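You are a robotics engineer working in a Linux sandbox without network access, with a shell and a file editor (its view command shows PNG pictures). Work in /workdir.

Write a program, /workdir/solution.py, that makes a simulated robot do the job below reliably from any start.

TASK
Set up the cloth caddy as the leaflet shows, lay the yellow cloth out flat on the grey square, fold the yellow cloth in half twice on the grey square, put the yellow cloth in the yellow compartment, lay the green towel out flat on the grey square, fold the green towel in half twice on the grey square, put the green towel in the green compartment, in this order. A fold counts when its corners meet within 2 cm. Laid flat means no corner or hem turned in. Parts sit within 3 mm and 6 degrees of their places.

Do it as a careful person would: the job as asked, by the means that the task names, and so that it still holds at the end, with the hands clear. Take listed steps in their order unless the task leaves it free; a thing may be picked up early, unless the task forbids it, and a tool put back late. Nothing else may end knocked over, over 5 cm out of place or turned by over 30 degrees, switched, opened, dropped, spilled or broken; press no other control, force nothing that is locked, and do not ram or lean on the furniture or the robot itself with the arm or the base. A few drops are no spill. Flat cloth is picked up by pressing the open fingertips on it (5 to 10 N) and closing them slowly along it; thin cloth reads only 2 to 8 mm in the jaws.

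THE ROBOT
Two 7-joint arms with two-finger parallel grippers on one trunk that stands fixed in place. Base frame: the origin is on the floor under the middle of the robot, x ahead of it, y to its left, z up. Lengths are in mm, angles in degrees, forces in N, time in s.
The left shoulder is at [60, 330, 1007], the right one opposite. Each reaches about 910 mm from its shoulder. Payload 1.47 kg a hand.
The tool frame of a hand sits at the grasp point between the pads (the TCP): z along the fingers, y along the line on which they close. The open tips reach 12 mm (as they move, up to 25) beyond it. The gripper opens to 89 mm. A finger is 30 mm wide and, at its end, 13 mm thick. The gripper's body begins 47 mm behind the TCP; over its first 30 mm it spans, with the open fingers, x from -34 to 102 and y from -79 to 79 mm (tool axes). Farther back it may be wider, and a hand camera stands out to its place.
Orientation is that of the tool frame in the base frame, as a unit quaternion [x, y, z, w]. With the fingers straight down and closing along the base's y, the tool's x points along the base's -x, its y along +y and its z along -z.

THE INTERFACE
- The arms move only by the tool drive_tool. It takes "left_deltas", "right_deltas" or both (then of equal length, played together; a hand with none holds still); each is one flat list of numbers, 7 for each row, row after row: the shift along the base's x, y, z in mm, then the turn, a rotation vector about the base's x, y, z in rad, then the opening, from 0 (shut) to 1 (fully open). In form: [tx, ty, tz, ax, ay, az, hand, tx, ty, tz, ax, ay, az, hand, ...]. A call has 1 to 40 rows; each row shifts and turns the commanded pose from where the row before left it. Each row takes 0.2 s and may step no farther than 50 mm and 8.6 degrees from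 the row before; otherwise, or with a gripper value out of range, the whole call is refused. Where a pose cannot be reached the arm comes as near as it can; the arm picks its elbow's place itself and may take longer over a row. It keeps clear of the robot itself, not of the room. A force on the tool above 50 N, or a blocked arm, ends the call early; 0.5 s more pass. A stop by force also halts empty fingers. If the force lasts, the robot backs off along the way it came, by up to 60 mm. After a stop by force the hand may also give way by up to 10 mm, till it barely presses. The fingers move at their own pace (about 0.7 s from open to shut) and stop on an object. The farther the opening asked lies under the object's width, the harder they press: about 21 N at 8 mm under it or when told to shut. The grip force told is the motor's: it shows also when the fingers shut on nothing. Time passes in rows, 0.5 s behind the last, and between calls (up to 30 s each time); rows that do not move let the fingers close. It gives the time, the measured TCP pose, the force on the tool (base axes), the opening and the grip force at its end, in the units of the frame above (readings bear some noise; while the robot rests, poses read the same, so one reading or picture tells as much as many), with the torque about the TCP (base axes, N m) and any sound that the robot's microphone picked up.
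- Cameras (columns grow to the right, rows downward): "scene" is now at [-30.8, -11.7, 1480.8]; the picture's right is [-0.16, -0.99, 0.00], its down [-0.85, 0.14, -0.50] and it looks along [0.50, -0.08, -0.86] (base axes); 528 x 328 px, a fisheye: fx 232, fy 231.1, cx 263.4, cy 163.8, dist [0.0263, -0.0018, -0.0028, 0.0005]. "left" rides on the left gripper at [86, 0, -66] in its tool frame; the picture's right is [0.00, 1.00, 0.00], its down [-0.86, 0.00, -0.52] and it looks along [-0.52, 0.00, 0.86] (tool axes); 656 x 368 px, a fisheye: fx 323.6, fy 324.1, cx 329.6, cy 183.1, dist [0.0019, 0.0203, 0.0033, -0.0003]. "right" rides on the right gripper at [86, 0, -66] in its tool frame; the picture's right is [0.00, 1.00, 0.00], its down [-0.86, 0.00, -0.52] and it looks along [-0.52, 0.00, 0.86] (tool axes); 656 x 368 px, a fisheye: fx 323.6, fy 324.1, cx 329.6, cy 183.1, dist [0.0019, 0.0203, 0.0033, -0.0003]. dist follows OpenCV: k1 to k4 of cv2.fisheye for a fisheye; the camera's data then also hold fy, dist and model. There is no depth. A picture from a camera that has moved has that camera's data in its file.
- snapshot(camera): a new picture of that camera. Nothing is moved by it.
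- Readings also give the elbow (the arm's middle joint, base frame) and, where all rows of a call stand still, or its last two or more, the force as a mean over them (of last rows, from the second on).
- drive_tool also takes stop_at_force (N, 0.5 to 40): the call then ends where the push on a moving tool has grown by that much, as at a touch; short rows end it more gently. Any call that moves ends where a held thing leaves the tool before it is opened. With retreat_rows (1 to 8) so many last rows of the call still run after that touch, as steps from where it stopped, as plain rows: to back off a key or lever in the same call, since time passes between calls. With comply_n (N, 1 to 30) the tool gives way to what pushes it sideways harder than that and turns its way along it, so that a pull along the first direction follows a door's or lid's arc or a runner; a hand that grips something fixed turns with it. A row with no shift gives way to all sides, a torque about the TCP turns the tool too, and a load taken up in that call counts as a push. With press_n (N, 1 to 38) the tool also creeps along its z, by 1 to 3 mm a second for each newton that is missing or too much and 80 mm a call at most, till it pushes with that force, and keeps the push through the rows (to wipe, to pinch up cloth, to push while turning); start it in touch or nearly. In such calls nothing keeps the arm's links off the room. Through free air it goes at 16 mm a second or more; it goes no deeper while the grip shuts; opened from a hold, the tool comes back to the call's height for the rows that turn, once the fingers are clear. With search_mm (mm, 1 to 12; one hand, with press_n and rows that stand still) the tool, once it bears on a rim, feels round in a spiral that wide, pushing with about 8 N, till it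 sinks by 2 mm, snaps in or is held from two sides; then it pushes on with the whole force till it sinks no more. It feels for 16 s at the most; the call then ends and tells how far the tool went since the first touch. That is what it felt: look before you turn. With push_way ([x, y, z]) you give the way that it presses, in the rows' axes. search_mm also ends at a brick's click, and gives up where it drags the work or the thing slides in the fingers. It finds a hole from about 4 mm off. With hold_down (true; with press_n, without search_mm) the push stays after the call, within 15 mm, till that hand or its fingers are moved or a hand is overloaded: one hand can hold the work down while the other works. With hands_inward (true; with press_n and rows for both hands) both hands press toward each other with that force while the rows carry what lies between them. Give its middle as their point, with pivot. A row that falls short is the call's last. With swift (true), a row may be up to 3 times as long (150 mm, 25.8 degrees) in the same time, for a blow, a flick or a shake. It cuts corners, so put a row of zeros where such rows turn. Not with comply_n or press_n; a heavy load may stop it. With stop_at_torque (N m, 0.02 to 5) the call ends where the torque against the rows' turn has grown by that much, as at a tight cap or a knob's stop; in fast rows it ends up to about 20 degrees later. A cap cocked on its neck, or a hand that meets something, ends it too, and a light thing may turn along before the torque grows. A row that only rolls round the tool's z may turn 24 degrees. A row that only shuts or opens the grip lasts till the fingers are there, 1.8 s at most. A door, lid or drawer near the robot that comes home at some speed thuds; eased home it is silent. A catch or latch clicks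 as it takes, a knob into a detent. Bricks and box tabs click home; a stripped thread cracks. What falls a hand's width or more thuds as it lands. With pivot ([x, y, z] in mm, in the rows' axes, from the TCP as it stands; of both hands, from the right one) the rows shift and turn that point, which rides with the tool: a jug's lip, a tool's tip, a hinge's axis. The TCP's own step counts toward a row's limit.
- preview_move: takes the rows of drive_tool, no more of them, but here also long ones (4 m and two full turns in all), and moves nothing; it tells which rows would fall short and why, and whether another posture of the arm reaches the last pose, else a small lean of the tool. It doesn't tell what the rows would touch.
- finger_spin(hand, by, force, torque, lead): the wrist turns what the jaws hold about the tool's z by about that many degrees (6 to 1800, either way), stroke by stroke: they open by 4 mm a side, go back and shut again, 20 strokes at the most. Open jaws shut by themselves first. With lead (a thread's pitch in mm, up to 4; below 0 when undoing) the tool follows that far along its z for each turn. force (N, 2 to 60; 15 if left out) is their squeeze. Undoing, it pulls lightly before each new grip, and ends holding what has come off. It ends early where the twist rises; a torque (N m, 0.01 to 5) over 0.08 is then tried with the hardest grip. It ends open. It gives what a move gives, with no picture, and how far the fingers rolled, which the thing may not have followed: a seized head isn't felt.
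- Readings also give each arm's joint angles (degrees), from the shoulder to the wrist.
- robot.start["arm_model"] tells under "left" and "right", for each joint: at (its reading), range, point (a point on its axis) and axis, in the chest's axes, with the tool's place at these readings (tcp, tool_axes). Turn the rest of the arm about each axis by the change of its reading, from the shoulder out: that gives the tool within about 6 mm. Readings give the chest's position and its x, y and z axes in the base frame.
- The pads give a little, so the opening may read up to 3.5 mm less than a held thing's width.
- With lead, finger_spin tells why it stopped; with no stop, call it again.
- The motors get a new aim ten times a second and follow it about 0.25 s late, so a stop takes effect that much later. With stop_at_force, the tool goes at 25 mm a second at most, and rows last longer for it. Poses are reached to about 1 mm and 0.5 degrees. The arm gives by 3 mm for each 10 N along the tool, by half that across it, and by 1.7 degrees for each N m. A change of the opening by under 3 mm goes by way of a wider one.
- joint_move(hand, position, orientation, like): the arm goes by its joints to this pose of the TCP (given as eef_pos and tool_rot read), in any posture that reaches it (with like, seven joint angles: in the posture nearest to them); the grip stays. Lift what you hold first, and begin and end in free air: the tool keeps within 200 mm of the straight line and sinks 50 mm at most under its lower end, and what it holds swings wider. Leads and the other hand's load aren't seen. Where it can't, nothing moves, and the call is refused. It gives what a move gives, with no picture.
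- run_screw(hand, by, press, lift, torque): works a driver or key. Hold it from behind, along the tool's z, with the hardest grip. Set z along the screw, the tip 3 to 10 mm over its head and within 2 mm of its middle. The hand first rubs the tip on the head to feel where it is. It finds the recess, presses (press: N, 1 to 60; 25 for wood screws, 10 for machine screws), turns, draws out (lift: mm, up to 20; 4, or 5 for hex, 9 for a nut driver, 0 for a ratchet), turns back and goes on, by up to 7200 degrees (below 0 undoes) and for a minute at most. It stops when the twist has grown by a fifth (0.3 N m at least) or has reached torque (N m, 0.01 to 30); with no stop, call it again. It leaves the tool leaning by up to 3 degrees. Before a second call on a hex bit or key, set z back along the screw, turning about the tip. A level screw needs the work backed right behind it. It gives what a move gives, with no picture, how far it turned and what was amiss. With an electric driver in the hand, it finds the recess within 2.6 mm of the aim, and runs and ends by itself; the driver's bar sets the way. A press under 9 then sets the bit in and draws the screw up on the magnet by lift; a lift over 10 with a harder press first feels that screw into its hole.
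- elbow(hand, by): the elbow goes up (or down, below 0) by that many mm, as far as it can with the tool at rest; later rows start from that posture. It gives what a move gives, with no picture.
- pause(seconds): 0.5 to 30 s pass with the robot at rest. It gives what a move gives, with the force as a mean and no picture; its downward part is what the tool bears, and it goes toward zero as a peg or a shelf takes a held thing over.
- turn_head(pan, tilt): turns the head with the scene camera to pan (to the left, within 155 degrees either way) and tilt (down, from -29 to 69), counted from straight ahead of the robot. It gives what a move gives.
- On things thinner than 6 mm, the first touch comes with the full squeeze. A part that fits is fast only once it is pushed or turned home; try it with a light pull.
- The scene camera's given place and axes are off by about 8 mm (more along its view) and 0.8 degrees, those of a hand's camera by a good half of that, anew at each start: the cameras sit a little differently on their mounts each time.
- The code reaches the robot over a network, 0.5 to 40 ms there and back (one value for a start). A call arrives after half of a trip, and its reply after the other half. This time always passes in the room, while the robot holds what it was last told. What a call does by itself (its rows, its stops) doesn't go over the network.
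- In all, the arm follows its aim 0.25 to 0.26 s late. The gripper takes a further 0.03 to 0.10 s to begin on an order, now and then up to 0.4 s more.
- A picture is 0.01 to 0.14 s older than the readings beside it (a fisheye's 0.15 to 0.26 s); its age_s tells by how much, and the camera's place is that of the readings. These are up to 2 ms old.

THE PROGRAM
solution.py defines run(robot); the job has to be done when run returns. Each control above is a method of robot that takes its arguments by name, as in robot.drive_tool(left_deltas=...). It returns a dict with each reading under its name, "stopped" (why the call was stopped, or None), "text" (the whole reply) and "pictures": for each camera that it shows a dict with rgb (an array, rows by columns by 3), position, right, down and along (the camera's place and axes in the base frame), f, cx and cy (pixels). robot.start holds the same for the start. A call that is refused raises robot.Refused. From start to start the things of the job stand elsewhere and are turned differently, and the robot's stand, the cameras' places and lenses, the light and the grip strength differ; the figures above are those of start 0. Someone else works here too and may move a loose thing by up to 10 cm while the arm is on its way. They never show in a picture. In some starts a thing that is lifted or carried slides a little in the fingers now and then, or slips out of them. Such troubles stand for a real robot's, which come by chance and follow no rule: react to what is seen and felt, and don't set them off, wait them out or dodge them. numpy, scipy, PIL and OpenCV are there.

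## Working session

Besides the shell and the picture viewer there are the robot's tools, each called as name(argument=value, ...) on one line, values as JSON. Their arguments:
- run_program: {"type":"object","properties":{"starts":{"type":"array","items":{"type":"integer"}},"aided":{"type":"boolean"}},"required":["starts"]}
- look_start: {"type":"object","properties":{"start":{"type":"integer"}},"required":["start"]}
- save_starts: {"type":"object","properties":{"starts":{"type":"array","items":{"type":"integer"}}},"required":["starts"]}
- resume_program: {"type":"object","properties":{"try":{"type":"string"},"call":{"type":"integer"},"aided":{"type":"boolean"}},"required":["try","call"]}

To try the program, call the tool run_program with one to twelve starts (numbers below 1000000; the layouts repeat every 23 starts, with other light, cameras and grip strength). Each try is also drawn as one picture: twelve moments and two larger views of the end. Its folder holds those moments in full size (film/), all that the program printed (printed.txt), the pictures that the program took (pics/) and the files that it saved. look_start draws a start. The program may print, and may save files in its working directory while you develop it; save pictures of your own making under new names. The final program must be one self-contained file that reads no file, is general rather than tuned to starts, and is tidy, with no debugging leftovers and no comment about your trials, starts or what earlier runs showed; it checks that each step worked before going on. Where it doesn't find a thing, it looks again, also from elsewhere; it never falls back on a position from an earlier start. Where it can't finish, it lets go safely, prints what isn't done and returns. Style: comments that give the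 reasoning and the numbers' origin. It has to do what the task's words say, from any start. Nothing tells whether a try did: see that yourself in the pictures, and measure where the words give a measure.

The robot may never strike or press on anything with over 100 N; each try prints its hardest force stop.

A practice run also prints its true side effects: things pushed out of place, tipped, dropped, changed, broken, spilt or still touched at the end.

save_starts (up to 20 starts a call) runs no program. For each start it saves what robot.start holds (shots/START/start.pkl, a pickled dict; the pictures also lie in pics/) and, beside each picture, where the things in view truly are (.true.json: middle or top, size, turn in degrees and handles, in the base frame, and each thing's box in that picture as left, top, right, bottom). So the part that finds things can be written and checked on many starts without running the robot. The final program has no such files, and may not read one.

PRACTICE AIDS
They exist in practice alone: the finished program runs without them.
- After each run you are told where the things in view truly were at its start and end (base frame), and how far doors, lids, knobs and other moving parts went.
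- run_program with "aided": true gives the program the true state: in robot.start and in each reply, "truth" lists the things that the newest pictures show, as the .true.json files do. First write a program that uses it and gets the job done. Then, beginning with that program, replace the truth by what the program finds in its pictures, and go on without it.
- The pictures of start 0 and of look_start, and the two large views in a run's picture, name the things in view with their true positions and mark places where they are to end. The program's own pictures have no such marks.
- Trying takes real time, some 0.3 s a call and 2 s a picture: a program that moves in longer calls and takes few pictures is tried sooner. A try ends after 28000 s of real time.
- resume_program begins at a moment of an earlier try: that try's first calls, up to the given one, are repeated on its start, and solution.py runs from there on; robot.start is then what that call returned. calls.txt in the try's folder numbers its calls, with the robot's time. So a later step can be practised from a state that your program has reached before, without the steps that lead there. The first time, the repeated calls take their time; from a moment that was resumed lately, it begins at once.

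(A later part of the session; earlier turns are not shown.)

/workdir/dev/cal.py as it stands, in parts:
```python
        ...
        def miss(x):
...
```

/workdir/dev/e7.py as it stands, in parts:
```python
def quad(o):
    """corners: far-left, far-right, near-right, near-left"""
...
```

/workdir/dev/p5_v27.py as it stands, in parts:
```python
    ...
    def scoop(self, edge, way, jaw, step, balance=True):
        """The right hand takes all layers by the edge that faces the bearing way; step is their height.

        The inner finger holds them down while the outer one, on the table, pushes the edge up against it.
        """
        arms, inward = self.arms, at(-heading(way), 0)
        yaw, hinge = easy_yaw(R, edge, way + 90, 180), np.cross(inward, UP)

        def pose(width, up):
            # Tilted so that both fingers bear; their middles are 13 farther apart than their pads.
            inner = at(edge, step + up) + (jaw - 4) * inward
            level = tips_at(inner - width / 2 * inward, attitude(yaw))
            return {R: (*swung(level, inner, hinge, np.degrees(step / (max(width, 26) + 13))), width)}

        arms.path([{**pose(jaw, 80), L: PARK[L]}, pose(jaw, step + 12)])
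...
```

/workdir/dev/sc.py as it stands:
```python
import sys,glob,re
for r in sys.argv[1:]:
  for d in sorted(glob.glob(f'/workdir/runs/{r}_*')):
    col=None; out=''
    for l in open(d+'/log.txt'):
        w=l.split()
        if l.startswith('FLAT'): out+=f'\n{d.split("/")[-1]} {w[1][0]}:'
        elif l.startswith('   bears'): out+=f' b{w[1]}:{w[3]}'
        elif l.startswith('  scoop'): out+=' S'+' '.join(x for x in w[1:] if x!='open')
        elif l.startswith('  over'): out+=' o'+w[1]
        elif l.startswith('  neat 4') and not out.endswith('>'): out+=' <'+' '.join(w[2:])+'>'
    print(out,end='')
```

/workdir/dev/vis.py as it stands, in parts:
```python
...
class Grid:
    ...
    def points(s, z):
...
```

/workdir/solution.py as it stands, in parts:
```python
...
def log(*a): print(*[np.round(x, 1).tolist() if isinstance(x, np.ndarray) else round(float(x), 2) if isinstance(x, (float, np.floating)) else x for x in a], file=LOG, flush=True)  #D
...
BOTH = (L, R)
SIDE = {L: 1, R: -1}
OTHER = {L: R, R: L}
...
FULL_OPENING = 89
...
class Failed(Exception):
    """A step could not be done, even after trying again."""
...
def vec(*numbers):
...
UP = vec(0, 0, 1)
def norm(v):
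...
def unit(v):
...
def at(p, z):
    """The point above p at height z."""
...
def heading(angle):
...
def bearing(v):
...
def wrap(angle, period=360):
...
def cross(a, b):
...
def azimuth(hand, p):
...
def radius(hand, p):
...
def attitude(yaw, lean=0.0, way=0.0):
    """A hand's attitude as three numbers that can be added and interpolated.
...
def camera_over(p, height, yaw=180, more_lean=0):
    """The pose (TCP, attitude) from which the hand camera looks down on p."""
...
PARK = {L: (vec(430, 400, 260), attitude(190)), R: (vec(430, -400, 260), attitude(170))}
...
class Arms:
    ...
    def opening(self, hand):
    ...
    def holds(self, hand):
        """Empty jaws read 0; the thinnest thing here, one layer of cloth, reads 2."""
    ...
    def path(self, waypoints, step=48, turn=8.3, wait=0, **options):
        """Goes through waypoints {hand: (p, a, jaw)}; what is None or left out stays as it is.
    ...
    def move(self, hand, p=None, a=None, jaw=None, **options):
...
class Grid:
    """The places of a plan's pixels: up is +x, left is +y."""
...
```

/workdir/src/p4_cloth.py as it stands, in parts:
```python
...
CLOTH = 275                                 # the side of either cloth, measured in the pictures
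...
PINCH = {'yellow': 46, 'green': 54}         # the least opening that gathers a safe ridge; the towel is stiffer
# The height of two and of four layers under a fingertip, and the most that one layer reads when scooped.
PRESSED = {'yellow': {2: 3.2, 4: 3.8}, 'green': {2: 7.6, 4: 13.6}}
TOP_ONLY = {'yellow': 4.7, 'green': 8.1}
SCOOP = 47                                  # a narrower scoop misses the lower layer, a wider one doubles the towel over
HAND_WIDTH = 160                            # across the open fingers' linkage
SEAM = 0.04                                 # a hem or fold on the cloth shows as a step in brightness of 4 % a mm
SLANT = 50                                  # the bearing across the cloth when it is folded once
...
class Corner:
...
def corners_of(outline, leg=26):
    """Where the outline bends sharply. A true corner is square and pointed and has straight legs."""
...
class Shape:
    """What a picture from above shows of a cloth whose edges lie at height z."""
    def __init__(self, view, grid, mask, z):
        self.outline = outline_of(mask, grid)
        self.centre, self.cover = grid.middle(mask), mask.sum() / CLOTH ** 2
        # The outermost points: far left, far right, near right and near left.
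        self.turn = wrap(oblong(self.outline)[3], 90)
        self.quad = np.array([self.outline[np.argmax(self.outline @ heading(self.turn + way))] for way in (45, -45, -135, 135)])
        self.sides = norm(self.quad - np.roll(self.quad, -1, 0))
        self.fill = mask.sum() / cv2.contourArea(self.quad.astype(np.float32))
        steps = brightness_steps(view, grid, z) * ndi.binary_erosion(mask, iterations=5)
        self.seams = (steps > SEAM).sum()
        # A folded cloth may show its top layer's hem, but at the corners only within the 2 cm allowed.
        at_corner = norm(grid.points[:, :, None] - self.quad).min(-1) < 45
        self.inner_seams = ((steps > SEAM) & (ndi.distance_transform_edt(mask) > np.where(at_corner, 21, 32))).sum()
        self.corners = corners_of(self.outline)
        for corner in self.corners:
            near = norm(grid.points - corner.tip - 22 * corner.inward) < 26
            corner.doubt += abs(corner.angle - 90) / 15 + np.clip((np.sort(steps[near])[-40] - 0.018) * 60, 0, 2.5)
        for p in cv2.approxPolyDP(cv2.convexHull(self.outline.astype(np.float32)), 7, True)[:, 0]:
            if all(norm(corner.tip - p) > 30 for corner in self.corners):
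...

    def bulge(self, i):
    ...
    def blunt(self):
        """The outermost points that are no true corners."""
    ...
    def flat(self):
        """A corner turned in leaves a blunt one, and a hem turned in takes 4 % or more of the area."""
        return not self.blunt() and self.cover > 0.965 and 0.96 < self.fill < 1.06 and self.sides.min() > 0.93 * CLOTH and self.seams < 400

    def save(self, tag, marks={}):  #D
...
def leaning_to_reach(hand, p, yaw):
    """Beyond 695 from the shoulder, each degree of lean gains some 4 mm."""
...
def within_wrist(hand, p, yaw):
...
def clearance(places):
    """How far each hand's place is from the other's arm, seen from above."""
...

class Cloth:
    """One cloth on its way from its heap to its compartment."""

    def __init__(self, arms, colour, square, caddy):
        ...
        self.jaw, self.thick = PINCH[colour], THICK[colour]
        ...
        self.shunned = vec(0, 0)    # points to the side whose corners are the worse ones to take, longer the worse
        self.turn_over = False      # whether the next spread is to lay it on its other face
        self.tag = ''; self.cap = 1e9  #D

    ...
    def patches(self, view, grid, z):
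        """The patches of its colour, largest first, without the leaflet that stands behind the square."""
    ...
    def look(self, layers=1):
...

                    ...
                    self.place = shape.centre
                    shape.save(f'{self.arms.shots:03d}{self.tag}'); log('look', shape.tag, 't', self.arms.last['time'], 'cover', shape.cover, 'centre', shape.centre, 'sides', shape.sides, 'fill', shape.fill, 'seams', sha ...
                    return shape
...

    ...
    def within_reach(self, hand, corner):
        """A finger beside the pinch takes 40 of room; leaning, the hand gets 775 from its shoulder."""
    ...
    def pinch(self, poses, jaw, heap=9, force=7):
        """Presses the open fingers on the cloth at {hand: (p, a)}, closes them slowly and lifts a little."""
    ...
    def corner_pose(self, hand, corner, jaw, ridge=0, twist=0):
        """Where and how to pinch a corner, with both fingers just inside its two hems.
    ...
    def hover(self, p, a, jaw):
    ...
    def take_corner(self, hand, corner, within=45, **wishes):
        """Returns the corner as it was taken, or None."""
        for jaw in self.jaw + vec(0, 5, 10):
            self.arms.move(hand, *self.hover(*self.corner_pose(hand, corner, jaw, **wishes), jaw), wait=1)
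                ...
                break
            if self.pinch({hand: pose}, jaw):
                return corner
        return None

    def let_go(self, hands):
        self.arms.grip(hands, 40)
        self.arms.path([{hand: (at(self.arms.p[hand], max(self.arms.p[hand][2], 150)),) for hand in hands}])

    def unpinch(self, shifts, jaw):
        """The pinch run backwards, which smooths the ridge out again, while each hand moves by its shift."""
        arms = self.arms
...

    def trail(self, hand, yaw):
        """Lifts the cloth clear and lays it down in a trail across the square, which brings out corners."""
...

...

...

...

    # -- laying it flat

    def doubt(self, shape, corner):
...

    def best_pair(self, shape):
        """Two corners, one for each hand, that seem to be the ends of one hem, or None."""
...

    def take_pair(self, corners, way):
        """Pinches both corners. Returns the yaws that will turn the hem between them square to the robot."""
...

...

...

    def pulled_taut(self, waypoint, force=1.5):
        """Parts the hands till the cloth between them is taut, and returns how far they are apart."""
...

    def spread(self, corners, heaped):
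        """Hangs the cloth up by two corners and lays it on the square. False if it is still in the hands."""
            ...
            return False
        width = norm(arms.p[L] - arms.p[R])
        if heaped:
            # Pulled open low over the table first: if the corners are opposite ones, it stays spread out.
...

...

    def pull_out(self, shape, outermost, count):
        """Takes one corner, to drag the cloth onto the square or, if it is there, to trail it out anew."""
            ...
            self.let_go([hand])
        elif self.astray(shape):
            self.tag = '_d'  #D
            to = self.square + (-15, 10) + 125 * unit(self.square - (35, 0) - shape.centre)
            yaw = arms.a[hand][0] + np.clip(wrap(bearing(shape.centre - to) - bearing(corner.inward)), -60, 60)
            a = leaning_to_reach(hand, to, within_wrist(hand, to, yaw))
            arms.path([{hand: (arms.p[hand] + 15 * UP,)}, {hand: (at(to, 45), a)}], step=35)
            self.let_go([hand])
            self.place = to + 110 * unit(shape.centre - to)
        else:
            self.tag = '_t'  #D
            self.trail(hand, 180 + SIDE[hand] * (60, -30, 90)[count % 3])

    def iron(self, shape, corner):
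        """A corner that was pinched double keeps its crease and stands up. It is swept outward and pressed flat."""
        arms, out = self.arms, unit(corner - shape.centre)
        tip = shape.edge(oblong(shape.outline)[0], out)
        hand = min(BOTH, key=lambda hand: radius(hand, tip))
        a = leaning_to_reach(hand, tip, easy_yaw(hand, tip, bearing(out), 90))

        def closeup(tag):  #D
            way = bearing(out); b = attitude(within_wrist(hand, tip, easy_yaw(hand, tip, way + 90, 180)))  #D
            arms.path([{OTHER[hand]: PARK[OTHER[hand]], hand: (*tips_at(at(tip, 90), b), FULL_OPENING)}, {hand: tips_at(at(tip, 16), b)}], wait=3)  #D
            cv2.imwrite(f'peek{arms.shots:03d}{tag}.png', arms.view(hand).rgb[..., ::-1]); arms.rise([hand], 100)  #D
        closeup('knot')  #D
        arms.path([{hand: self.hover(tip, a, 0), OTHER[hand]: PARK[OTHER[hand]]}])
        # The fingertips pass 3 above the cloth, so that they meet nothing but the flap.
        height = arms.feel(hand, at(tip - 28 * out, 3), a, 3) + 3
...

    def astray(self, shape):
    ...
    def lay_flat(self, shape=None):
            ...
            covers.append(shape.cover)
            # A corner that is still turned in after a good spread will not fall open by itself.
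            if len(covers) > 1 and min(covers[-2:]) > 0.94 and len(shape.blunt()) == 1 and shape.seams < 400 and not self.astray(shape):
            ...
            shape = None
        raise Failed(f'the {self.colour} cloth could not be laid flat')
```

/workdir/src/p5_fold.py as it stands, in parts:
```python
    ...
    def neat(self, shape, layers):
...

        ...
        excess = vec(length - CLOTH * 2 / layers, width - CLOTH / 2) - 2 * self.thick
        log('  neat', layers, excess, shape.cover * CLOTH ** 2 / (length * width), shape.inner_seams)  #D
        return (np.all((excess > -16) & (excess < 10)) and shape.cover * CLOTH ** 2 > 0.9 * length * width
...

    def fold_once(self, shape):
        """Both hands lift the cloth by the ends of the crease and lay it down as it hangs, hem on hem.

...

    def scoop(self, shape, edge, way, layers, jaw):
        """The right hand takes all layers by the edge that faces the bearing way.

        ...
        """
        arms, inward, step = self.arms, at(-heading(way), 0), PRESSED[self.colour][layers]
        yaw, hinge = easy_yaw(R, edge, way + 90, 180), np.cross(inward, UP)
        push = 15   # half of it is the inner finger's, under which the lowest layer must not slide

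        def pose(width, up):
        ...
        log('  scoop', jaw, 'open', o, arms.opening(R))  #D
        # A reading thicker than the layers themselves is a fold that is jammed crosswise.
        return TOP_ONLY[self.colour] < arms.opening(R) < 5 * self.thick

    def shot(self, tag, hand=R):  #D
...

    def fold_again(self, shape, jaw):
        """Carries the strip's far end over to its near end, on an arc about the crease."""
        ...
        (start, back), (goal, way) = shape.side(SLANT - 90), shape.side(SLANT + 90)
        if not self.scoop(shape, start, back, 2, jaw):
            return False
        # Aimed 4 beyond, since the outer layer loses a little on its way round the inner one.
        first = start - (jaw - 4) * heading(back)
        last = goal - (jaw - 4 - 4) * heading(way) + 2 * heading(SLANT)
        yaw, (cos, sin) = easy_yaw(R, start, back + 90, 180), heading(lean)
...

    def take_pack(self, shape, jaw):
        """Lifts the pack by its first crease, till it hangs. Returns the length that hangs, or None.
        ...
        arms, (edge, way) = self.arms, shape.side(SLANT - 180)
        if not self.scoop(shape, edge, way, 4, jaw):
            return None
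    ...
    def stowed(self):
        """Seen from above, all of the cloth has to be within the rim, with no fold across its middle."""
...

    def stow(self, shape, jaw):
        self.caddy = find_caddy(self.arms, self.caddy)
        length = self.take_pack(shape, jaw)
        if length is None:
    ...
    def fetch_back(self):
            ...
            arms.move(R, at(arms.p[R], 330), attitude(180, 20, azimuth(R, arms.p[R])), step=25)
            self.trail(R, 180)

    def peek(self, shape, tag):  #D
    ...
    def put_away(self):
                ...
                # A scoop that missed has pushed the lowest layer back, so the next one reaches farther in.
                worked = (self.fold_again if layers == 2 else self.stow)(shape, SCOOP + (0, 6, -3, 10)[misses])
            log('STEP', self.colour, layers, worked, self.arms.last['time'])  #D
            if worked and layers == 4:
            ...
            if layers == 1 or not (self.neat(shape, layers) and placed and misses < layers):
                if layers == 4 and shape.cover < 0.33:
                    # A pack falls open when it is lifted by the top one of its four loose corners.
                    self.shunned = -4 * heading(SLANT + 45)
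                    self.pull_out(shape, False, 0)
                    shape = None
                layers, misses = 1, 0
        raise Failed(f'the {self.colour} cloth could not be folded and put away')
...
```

```bash
cd /workdir; python3 dev/sc.py 030; python3 dev/sc.py 029 | tail -30
```

```text
030_start100 y: b3.2:0.09 S47 7.8 6.3 o6.0 <[-1.4, -5.3] 0.96 0> b3.8:-0.7 b2.89:-0.38 S47 9.3 8.8
030_start100 g: b7.6:-0.2 S47 11.4 10.4 o10.4 <[1.7, -5.2] 0.94 228>
030_start100 g: b7.6:-0.12 S47 12.2 10.5 o8.2 <[5.6, -5.8] 0.93 0> b13.6:-0.33 S47 12.0 9.7
030_start101 y: b3.2:-0.05 S47 6.8 5.8 o5.1 <[-1.2, -2.8] 0.96 0> b3.8:-0.56 b3.08:-0.59 b2.31:-0.34 S47 8.5 8.1
030_start101 g: b7.6:-0.13 S47 13.3 12.8 o12.8 <[1.2, -9.6] 0.96 0> b13.6:0.23 S47 14.9 11.7
030_start102 y: b3.2:-0.18 S47 7.6 6.3 o5.7 <[0.0, -1.6] 0.96 0> b3.8:-0.7 b2.89:-0.29 S47 8.9 8.4
030_start102 g: b7.6:-0.1 S47 9.9 8.4 o7.1 <[1.7, -2.9] 0.95 74>
030_start103 y: b3.2:0.01 S47 7.9 5.3 o4.8 <[-3.3, -4.3] 0.97 0> b3.8:-0.56 b3.08:-0.45 S47 10.2 8.8
030_start104 y: b3.2:-0.08 S47 7.3 6.9 o6.2 <[-3.8, -4.5] 0.98 0> b3.8:-0.49 S47 8.6 8.5
030_start104 g: b7.6:0.01 S47 9.3 7.4 b7.6:0.02 S53 9.8 7.6
030_start104 g: b7.6:-0.18 S47 8.4 7.1 b7.6:-0.02 S53 10.9 7.6
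030_start104 g: b7.6:-0.13 S47 8.6 7.9 b7.6:0.08 S53 12.5 8.3 o7.3 <[-0.5, -8.3] 0.95 111>
030_start105 y: b3.2:0.05 S47 8.6 8.0 o5.5 <[-0.7, -4.2] 0.96 0> b3.8:-0.58 b3.04:-0.53 b2.36:-0.27 S47 8.7 8.7
030_start105 g: b7.6:-0.06 S47 8.8 7.0 b7.6:0.06 S53 10.0 7.6
030_start105 g: b7.6:-0.22 S47 7.6 5.7 b7.6:-0.09 S53 10.7 8.3 o7.6 <[5.0, -6.7] 0.94 53>
030_start106 y: b3.2:0.06 S47 7.2 6.6 o5.8 <[4.8, -2.3] 0.97 0> b3.8:-0.56 b3.07:-0.45 S47 9.9 8.5
030_start106 g: b7.6:-0.05 S47 11.7 11.6 o12.7 <[2.0, -8.5] 0.96 0> b13.6:-0.26 S47 13.3 12.0
030_start107 y: b3.2:-0.23 S47 7.4 7.4 o6.4 <[-3.2, -4.3] 0.98 0> b3.8:-0.6 b3.02:-0.59 b2.25:0.02 S47 10.7 8.5
030_start107 g: b7.6:-0.09 S47 10.7 10.0 o8.9 <[0.4, -7.0] 0.95 0> b13.6:0.33 S47 14.3 9.6
030_start108 y: b3.2:-0.09 S47 5.1 2.8 b3.2:0.19 S53 9.9 3.5
030_start109 y: b3.2:-0.13 S47 7.8 3.1
030_start109 y: b3.2:-0.03 S47 5.8 3.9 b3.2:-0.11 S53 3.3 3.3
030_start109 y: b3.2:-0.07 S47 7.4 6.6 o6.2 <[-0.7, -1.0] 0.95 27> b3.8:-0.77 b2.8:-0.5 b2.15:0.11 S47 7.9 3.5 <[-0.3, -2.9] 0.94 28> b3.8:-0.65 b2.96:-0.52 b2.28:-0.11 S53 12.9 6.2
030_start109 g: b7.6:-0.14 S47 9.6 8.5 o7.0 <[-1.0, -2.1] 0.94 1> b13.6:-0.36 S47 14.0 13.1
030_start110 y: b3.2:-0.07 S47 5.6 2.7
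030_start110 y: b3.2:0.14 S47 7.1 5.9 o5.2 <[-0.6, -1.9] 0.95 76>
030_start111 y: b3.2:-0.04 S47 6.9 6.2 o5.3 <[-0.8, -3.7] 0.97 44>
030_start111 y: b3.2:-0.01 S47 7.9 7.3 o6.2 <[-0.6, -3.7] 0.96 0> b3.8:-0.56 b3.07:-0.49 S47 8.8 8.8
029_start0 y:
029_start0 y:
029_start10 y:
029_start11 y:
029_start13 y:
029_start13 y:
029_start2 y:
029_start2 y:
029_start3 y:
029_start3 y:
029_start3 y:
029_start4 y:
029_start4 y:
029_start6 y:
029_start7 y:
029_start7 y:
029_start8 y:
029_start8 y:
029_start9 y:
```

```bash
cd /workdir; python3 - <<'E'
import cv2,glob,numpy as np
fs=sorted(glob.glob('runs/030_start*/peek*stowed.png'))
ims=[]
for f in fs:
    im=cv2.imread(f)[184-150:184+150,330-150:330+150]; im=cv2.resize(im,(390,390),interpolation=cv2.INTER_CUBIC); cv2.putText(im,f.split('start')[1][:11],(4,14),0,0.5,(0,0,255),1); ims.append(im)
while len(ims)%5: ims.append(ims[0]*0)
cv2.imwrite('dev/m.png',np.vstack([np.hstack(ims[i:i+5]) for i in range(0,len(ims),5)]))
E
```

```text
(no output)
```

View /workdir/dev/m.png

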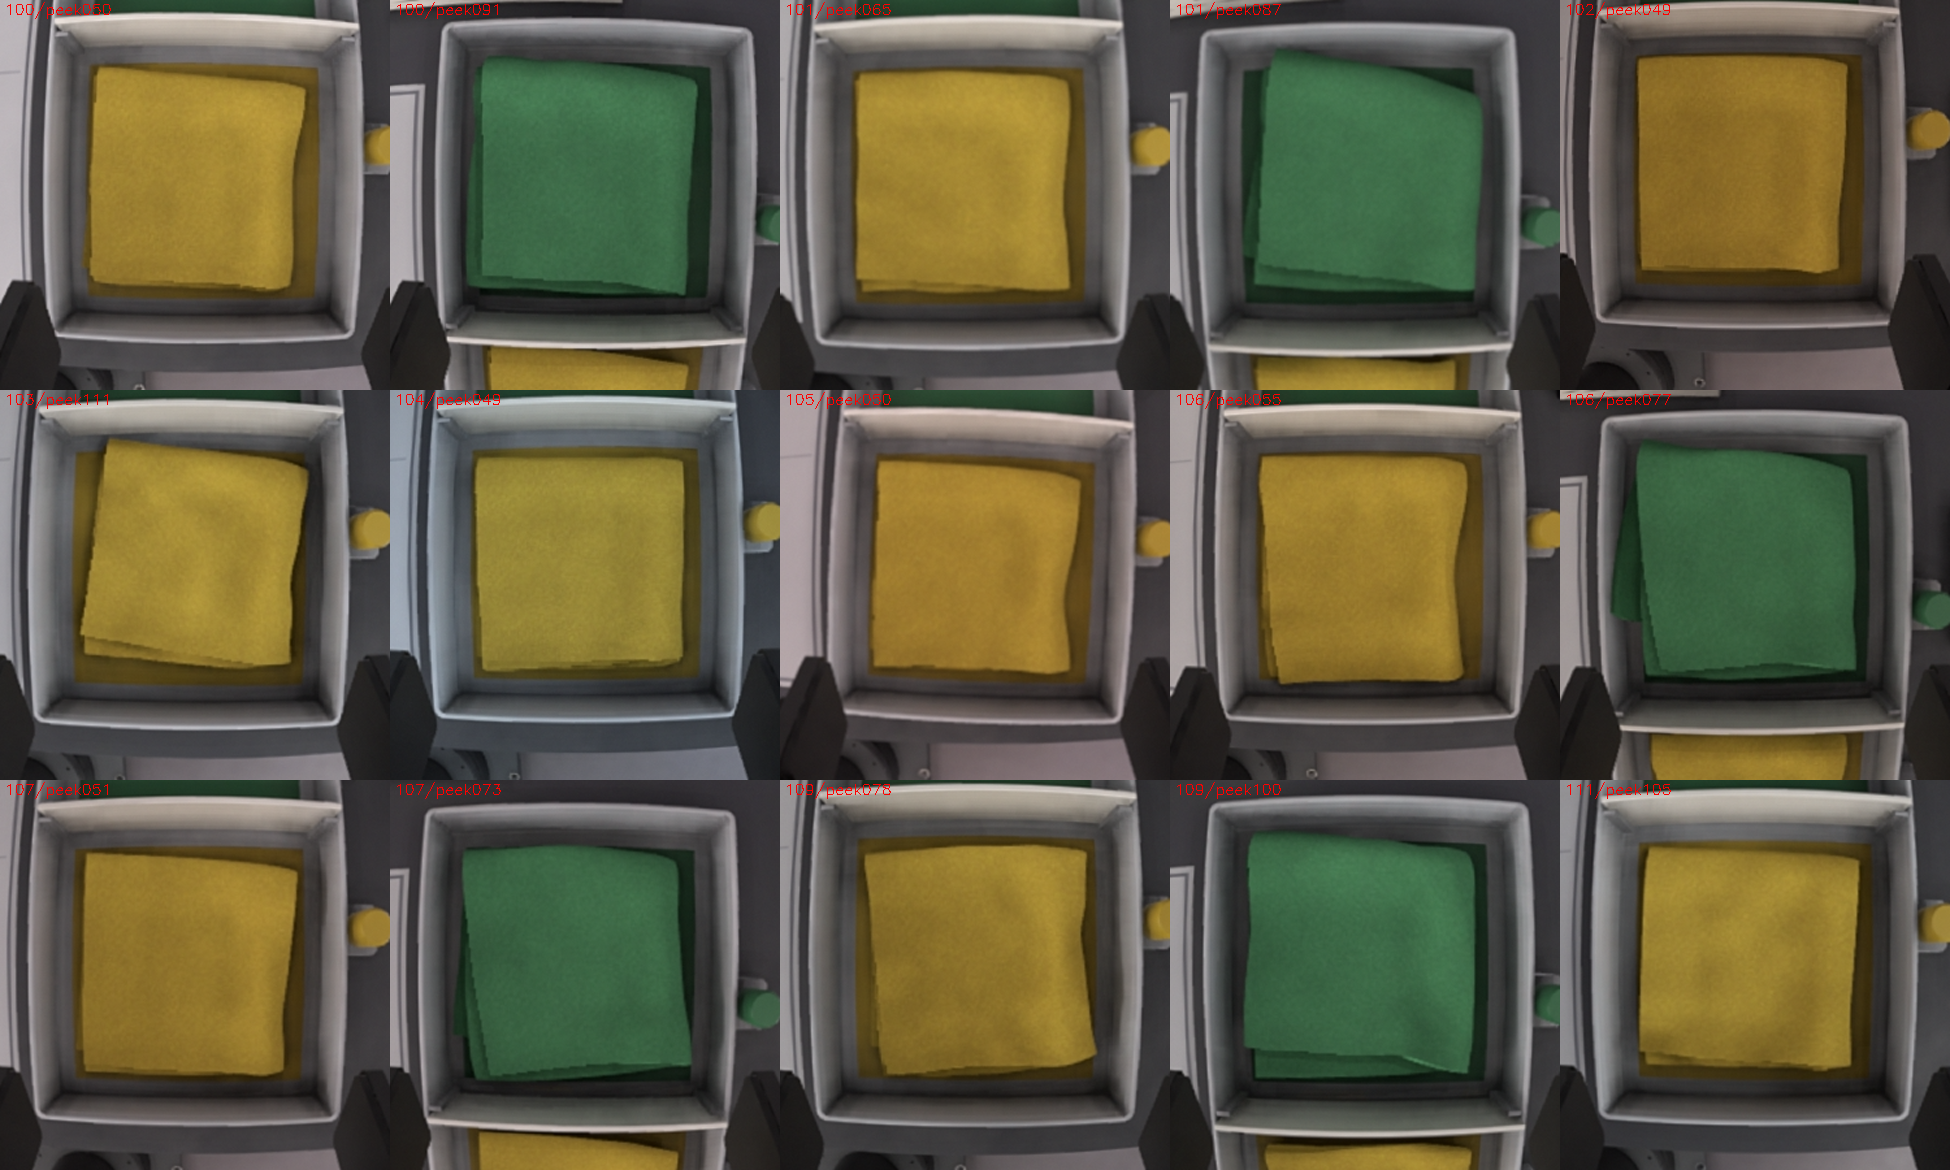

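```bash
cd /workdir/src; cp p4_cloth.py ../dev/p4_v30.py; cp p5_fold.py ../dev/p5_v30.py; cp ../solution.py ../dev/solution_v30.py
python3 - <<'E'
import re
s=open('p4_cloth.py').read()
def rep(a,b,cnt=1):
    global s
    assert s.count(a)>=1,a
    s=s.replace(a,b,cnt)
def between(a,b,new):
    global s
    i=s.index(a); j=s.index(b,i); s=s[:i]+new+s[j:]

between("# The height of two and of four layers","HAND_WIDTH = 160", '''# For a scoop of two and of four layers: their height under a fingertip, the opening and the push.
SCOOP = {'yellow': {2: (3.2, 47, 15), 4: (2.9, 47, 15)}, 'green': {2: (7.2, 46, 9), 4: (13.6, 47, 15)}}
''')
between("        self.seams = (steps > SEAM).sum()","        self.corners = corners_of(self.outline)", '''        self.seams, self.depths = grid.points[steps > SEAM], ndi.distance_transform_edt(mask)[steps > SEAM]
''')
rep("self.sides.min() > 0.93 * CLOTH and self.seams < 400","self.sides.min() > 0.93 * CLOTH and len(self.seams) < 400")
rep("'seams', shape.seams,","'seams', len(shape.seams),")
rep('''class Cloth:
    """One cloth''','''def squaring(corners):
    """The side of the square (+1 far, -1 near) for the hem between two corners, and each hand's turn to lay it there.

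    The hem stays on the side of the cloth where it is now, so that no hand turns far.
    """
    hem = corners[L].tip - corners[R].tip
    way, turn = 1 if cross(corners[L].inward + corners[R].inward, hem) < 0 else -1, wrap(90 - bearing(hem))
    return way, {hand: turn + np.clip(wrap(bearing(vec(-way, -SIDE[hand])) - bearing(corner.inward) - turn), -50, 50)
                 for hand, corner in corners.items()}


def wishes_for(corners):
    """The ridges are best gathered along the hems that are to hang down."""
    way, twists = squaring(corners)
    return {hand: dict(ridge=-SIDE[hand] * way * 45, twist=twists[hand]) for hand in BOTH}


class Cloth:
    """One cloth''')
rep('''        self.turn_over = False      # whether''','''        self.gripped = {}           # the bearing of each held corner's middle line, counted from the hand's yaw
        self.turn_over = False      # whether''')
rep('''        """Returns the corner as it was taken, or None."""
''','''        """Looks at the corner once more and pinches it, with a wider opening after a miss."""
''')
rep('''            if self.pinch({hand: pose}, jaw):
                return corner
        return None
''','''            if self.pinch({hand: pose}, jaw):
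                self.gripped[hand] = bearing(corner.inward) - self.arms.a[hand][0]
                return True
        return False

    def held(self, hand):
        """The corner that a hand holds, moved and turned along with it."""
        inward = heading(self.arms.a[hand][0] + self.gripped.get(hand, 90))
        return Corner(self.arms.p[hand][:2] - 32 * inward, inward, 0, 0)
''')
between("    def trail(self, hand, yaw):","    # -- laying it flat",'''    def trail(self, hand):
        """Lifts the cloth clear and lays it down in a trail across the square, which brings out corners.

        True if the hand still holds it. The corner's middle line is turned along the trail, so that it fans out.
        """
        arms = self.arms
        yaw = arms.a[hand][0] - 90 - bearing(self.held(hand).inward)
        yaw = 180 - SIDE[hand] * 35 + np.clip(wrap(yaw - 180 + SIDE[hand] * 35), -125, 125)

        def pose(y, z, lean, way):
            # The trail runs away from the caddy; the fingers lean away from their shoulder, for reach.
            return {hand: (at(self.square + (-45, y), z), attitude(yaw, lean, -SIDE[hand] * way))}

        first = at(0.7 * arms.p[hand][:2] + 0.3 * (self.square - (45, 0)), 300)
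        arms.path([{hand: (first, attitude((arms.a[hand][0] + yaw) / 2, 20, azimuth(hand, first)))},
                   pose(-60, 390, 30, 70), pose(-135, 385, 40, 70)])
        self.place = self.square + (-45, 30)
        if not arms.holds(hand):
            return False
        arms.path([pose(-80, 320, 40, 70), pose(10, 215, 30, 80), pose(115, 80, 30, 80), pose(180, 45, 25, 90)], step=45)
        return arms.holds(hand)

    def put_down(self):
        """Frees both hands after a step that went wrong, without letting the cloth fall."""
        arms = self.arms
        holding = [hand for hand in BOTH if arms.holds(hand)]
        if holding and arms.p[holding[0]][2] > 100:
            spare = OTHER[holding[0]]
            arms.path([{spare: (None, None, 54)}, {spare: PARK[spare]}])
            self.trail(holding[0])
        self.let_go(BOTH)

''')
between("    def take_pair(self, corners, way):","    def pulled_taut",'''    def take_pair(self, corners):
        """Pinches both corners or, if the right one is in the left hand's way or slips off, another in its stead."""
        arms, wishes = self.arms, wishes_for(corners)
        poses = {hand: self.corner_pose(hand, corners[hand], self.jaw, **wishes[hand]) for hand in BOTH}
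        right = poses[R][0]
        crowded = clearance({L: poses[L][0], R: right}) < HAND_WIDTH
        arms.path([{L: self.hover(*poses[L], self.jaw), R: PARK[R] if crowded else self.hover(*poses[R], self.jaw)}])
        if not self.take_corner(L, corners[L], **wishes[L]):
            return False
        if not crowded and self.take_corner(R, corners[R], **wishes[R]):
            return True
        # The left hand swings its corner round the other one, till there is room for the right.
        arm = arms.p[L][:2] - right
        for part in np.linspace(0, 1, 11):
            to = right + max(0.92 * norm(arm), HAND_WIDTH + 45) * heading(bearing(arm) + part * wrap(90 - bearing(arm)))
            if clearance({L: to, R: right}) > HAND_WIDTH + 40:
                break
        a = leaning_to_reach(L, to, arms.a[L][0] + part * wishes[L]['twist']) + attitude(0, 15, -90)
        arms.path([{R: (at(arms.p[R], max(arms.p[R][2], 200)), None, self.jaw)}])
        arms.move(L, at(to, 60), a, step=25)
        return self.take_partner(7) or self.trail_and_take_partner()

    def take_partner(self, worst):
        """While the left hand holds a corner, the right one looks for the other end of a hem and takes it."""
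        arms, left, z = self.arms, self.held(L), self.thick / 2
        spot = self.square + (-25, min(arms.p[L][1] - self.square[1] - 180, 100))
        arms.move(R, *camera_over(spot, 410), FULL_OPENING, wait=3)
        view, grid = arms.view(R), Grid(spot, 300)
        found = self.patches(view, grid, z)
        if not found:
            return False
        shape = Shape(view, grid, ndi.binary_fill_holes(found[0]), z)

        def cost(corner):
            p = corner.tip + 32 * corner.inward
            if not self.within_reach(R, corner) or clearance({L: arms.p[L], R: p}) < HAND_WIDTH + 3:
                return np.inf
            # The pinch has gathered up some 20 of the hem.
            return (min(corner.doubt, 8) + min(abs(norm(corner.tip - left.tip) - (CLOTH - 20)) / 25, 3)
                    + max(0, radius(R, p) - 715) / 25)

        right = min(shape.corners, key=cost)
        shape.save(f'{arms.shots:03d}_p', {L: arms.p[L], R: right.tip + 32 * right.inward}); log('  partner', shape.tag, cost(right), norm(right.tip - left.tip))  #D
        return cost(right) < worst and self.take_corner(R, right, **wishes_for({L: left, R: right})[R])

    def trail_and_take_partner(self):
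        self.arms.path([{R: (at(self.arms.p[R], max(self.arms.p[R][2], 150)),)}, {R: PARK[R]}])
        log('  trail')  #D
        return self.trail(L) and self.take_partner(20)

    def take_one(self, hand, shape, cost):
        """Pinches the point of the outline that costs least and is within reach."""
        corners = shape.corners + [shape.bulge(i) for i in range(0, len(shape.outline), 25)]
        corners = [corner for corner in corners if self.within_reach(hand, corner)]
        if not corners:
            raise Failed(f'the {self.colour} cloth is out of reach')
        # Corners near the table's front edge, which is 40 short of the square's, come last.
        corner = min(corners, key=lambda c: cost(c) + 20 * (c.tip[0] < self.square[0] - 185)
                     + max(0, radius(hand, c.tip + 32 * c.inward) - 755) / 3)
        shape.save(shape.tag, {hand: corner.tip + 32 * corner.inward})  #D
        self.shunned = vec(0, 0)
        self.arms.path([{OTHER[hand]: PARK[OTHER[hand]]}])
        return self.take_corner(hand, corner)

''')
between("    def spread(self, corners, heaped):","        width = norm(arms.p[L] - arms.p[R])\n        if heaped",'''    def spread(self, heaped):
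        """Hangs the cloth up by the two held corners and lays it on the square. False if it is still in the hands."""
        arms, shunned, self.shunned = self.arms, self.shunned, vec(0, 0)
        way, twists = squaring({hand: self.held(hand) for hand in BOTH})
        yaws = {hand: within_wrist(hand, self.square + (100 * way, 110 * SIDE[hand]), arms.a[hand][0] + twists[hand]) for hand in BOTH}
''')
between("    def pull_out(self, shape, outermost, count):","    def iron(self",'''    def drag_in(self, shape):
        """Drags the cloth onto the square by one corner, which also draws it out."""
        arms = self.arms
        hand = L if shape.centre[1] > self.square[1] - 130 else R
        if self.take_one(hand, shape, lambda corner: self.doubt(shape, corner) - norm(corner.tip - shape.centre) / 200):
            to = self.square + (-15, 10) + 125 * unit(self.square - (35, 0) - shape.centre)
            yaw = arms.a[hand][0] + np.clip(wrap(bearing(shape.centre - to) - bearing(self.held(hand).inward)), -60, 60)
            a = leaning_to_reach(hand, to, within_wrist(hand, to, yaw))
            arms.path([{hand: (arms.p[hand] + 15 * UP,)}, {hand: (at(to, 45), a)}], step=35)
            self.place = to + 110 * unit(shape.centre - to)
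        self.let_go([hand])

''')
between("            # A corner that is still turned in after a good spread","        raise Failed(f'the {self.colour} cloth could not be laid flat')",'''            if self.astray(shape):
                self.tag = '_d'  #D
                self.drag_in(shape)
            elif len(covers) > 1 and min(covers[-2:]) > 0.94 and len(shape.blunt()) == 1 and len(shape.seams) < 400:
                # A corner that is still turned in after a good spread will not fall open by itself.
                self.tag = '_k'  #D
                self.iron(shape, shape.blunt()[0])
                # If that doesn't help, the flap lies underneath.
                covers, self.turn_over = [0], True
            else:
                # A pack (a quarter of the area) has all its corners in one place, and must hang by one first.
                stuck = shape.cover < 0.29 or len(covers) > 2 and max(covers[-3:]) < 0.66 and covers[-1] < covers[-3] + 0.08
                pair = None if stuck else self.best_pair(shape)
                self.tag = '_s'  #D
                if pair:
                    shape.save(shape.tag, {h: c.tip + 32 * c.inward for h, c in pair.items()})  #D
                    taken = self.take_pair(pair)
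                else:
                    covers = []
                    taken = (self.take_one(L, shape, lambda corner: self.doubt(shape, corner) - norm(corner.tip - shape.centre) / 40)
                             and self.trail_and_take_partner())
                if not (taken and self.spread(shape.cover < 0.7)):
                    self.tag = '_x'  #D
                    self.put_down()
            shape = None
''')
open('p4_cloth.py','w').write(s)

s=open('p5_fold.py').read()
between("        log('  neat', layers, excess","    def fold_once",'''        # The top layer's hem may show, but at the loose corners only within the 2 cm allowed.
        loose = shape.quad[(shape.quad - shape.centre) @ heading(SLANT + 45 * (layers == 4)) > 40]
        at_corner = norm(shape.seams[:, None] - loose).min(1, initial=np.inf) < 50
        seams = (shape.depths > np.where(at_corner, 19, 42)).sum()
        log('  neat', layers, excess, shape.cover * CLOTH ** 2 / (length * width), seams)  #D
        return (np.all((excess > -16) & (excess < 10)) and shape.cover * CLOTH ** 2 > 0.9 * length * width
                and seams < 30 and abs(wrap(turn - SLANT - 90, 360 / layers)) < 25)

''')
rep("def scoop(self, shape, edge, way, layers, jaw):","def scoop(self, shape, edge, way, step, jaw, push):")
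rep('''        arms, inward, step = self.arms, at(-heading(way), 0), PRESSED[self.colour][layers]
''','''        arms, inward = self.arms, at(-heading(way), 0)
''')
rep('''        push = 15   # half of it is the inner finger's, under which the lowest layer must not slide
''','')
rep('''        # A reading thicker than the layers themselves is a fold that is jammed crosswise.
        return TOP_ONLY[self.colour] < arms.opening(R) < 5 * self.thick
''','''        # No more than a doubled layer's reading means that the lower ones were missed.
        return arms.opening(R) > 1.12 * self.thick
''')
rep("def fold_again(self, shape, jaw):","def fold_again(self, shape, step, jaw, push):")
rep("if not self.scoop(shape, start, back, 2, jaw):","if not self.scoop(shape, start, back, step, jaw, push):")
rep('''        # Aimed 4 beyond, since the outer layer loses a little on its way round the inner one.
''','''        # Aimed two thicknesses beyond, which the outer layer loses on its way round the inner one.
''')
rep("last = goal - (jaw - 4 - 4) * heading(way)","last = goal - (jaw - 4 - 2 * self.thick) * heading(way)")
rep("def take_pack(self, shape, jaw):","def take_pack(self, shape, step, jaw, push):")
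rep("if not self.scoop(shape, edge, way, 4, jaw):","if not self.scoop(shape, edge, way, step, jaw, push):")
rep("def stow(self, shape, jaw):","def stow(self, shape, *scoop):")
rep("length = self.take_pack(shape, jaw)","length = self.take_pack(shape, *scoop)")
rep('''            self.trail(R, 180)
''','''            self.gripped = {}
            self.trail(R)
        self.let_go([R])
''')
rep('''                worked = (self.fold_again if layers == 2 else self.stow)(shape, SCOOP + (0, 6, -3, 10)[misses])
''','''                step, jaw, push = SCOOP[self.colour][layers]
                worked = (self.fold_again if layers == 2 else self.stow)(shape, step, jaw + (0, 6, -3, 10)[misses], push)
''')
rep('''                if layers == 4 and shape.cover < 0.33:
                    # A pack falls open when it is lifted by the top one of its four loose corners.
                    self.shunned = -4 * heading(SLANT + 45)
                    self.pull_out(shape, False, 0)
                    shape = None
''','''                if layers == 4:
                    # A pack falls open when it is lifted by the top one of its four loose corners.
                    self.shunned = -4 * heading(SLANT + 45)
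''')
open('p5_fold.py','w').write(s)
E
sed -n '/def lay_flat/,$p' p4_cloth.py; cat ../dev/xs.py; sed -n '/^class Caddy/,/^def /p' p3_caddy.py
```

```text
    def lay_flat(self, shape=None):
        covers = []
        for count in range(25):
            shape = shape or self.look()
            if shape.flat() and self.on_square(shape):
                self.turn_over = False
                log('FLAT', self.colour, self.arms.last['time'])  #D
                return shape
            if self.arms.last['time'] > self.cap: break  #D
            covers.append(shape.cover)
            if self.astray(shape):
                self.tag = '_d'  #D
                self.drag_in(shape)
            elif len(covers) > 1 and min(covers[-2:]) > 0.94 and len(shape.blunt()) == 1 and len(shape.seams) < 400:
                # A corner that is still turned in after a good spread will not fall open by itself.
                self.tag = '_k'  #D
                self.iron(shape, shape.blunt()[0])
                # If that doesn't help, the flap lies underneath.
                covers, self.turn_over = [0], True
            else:
                # A pack (a quarter of the area) has all its corners in one place, and must hang by one first.
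                stuck = shape.cover < 0.29 or len(covers) > 2 and max(covers[-3:]) < 0.66 and covers[-1] < covers[-3] + 0.08
                pair = None if stuck else self.best_pair(shape)
                self.tag = '_s'  #D
                if pair:
                    shape.save(shape.tag, {h: c.tip + 32 * c.inward for h, c in pair.items()})  #D
                    taken = self.take_pair(pair)
                else:
                    covers = []
                    taken = (self.take_one(L, shape, lambda corner: self.doubt(shape, corner) - norm(corner.tip - shape.centre) / 40)
                             and self.trail_and_take_partner())
                if not (taken and self.spread(shape.cover < 0.7)):
                    self.tag = '_x'  #D
                    self.put_down()
            shape = None
        raise Failed(f'the {self.colour} cloth could not be laid flat')


XS = [[442, 136, 1052, 324, -631, 1026], [531, 92, 1020, 277, -667, 1010], [383, 82, 1087, 403, -227, 1091], [458, 70, 991, 302, -649, 1019], [453, 93, 987, 303, -648, 1087], [441, 141, 998, 348, -608, 1090], [385, 72, 1076, 277, -666, 1024], [438, 150, 1036, 402, -229, 1031], [380, 92, 1087, 400, -233, 1092], [482, 114, 1042, 410, -216, 1081], [388, 48, 1076, 301, -650, 1042], [454, 91, 1051, 552, -346, 1007], [385, 72, 1086, 275, -668, 1059], [454, 88, 1032, 397, -238, 1050], [440, 142, 1002, 302, -649, 1073], [434, 160, 1073, 438, -148, 1035], [423, 188, 1022, 434, -161, 994], [363, 147, 1089, 574, -295, 989], [445, 128, 1029, 543, -304, 993], [456, 78, 1041, 303, -648, 1091], [439, 147, 1003, 432, -166, 1065], [453, 95, 1019, 302, -649, 1091], [458, 68, 1007, 301, -650, 1086]]
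def layout_of(robot): return int(np.argmin(norm(np.array(XS) - np.r_[robot.start['left_eef_pos'], robot.start['right_eef_pos']])))
class Caddy:
    def __init__(self, centre, turn):
        self.centre, self.turn = centre, turn

    def point(self, x, y):
        return self.centre + x * heading(self.turn) + y * heading(self.turn + 90)

    def compartment(self, colour):
        return self.point(END[colour] * PATCH_AT, 0)

    def socket(self, colour):
        return self.point(END[colour] * SOCKET_AT[0], SOCKET_AT[1])

    def covers(self, xy, margin=0):
        """Whether xy lies within the outer walls, which measure 376 by 188."""
        d = xy - self.centre
        return (np.abs(d @ heading(self.turn)) < 188 + margin) & (np.abs(d @ heading(self.turn + 90)) < 94 + margin)


def spot_caddy(view, near, reach):
```

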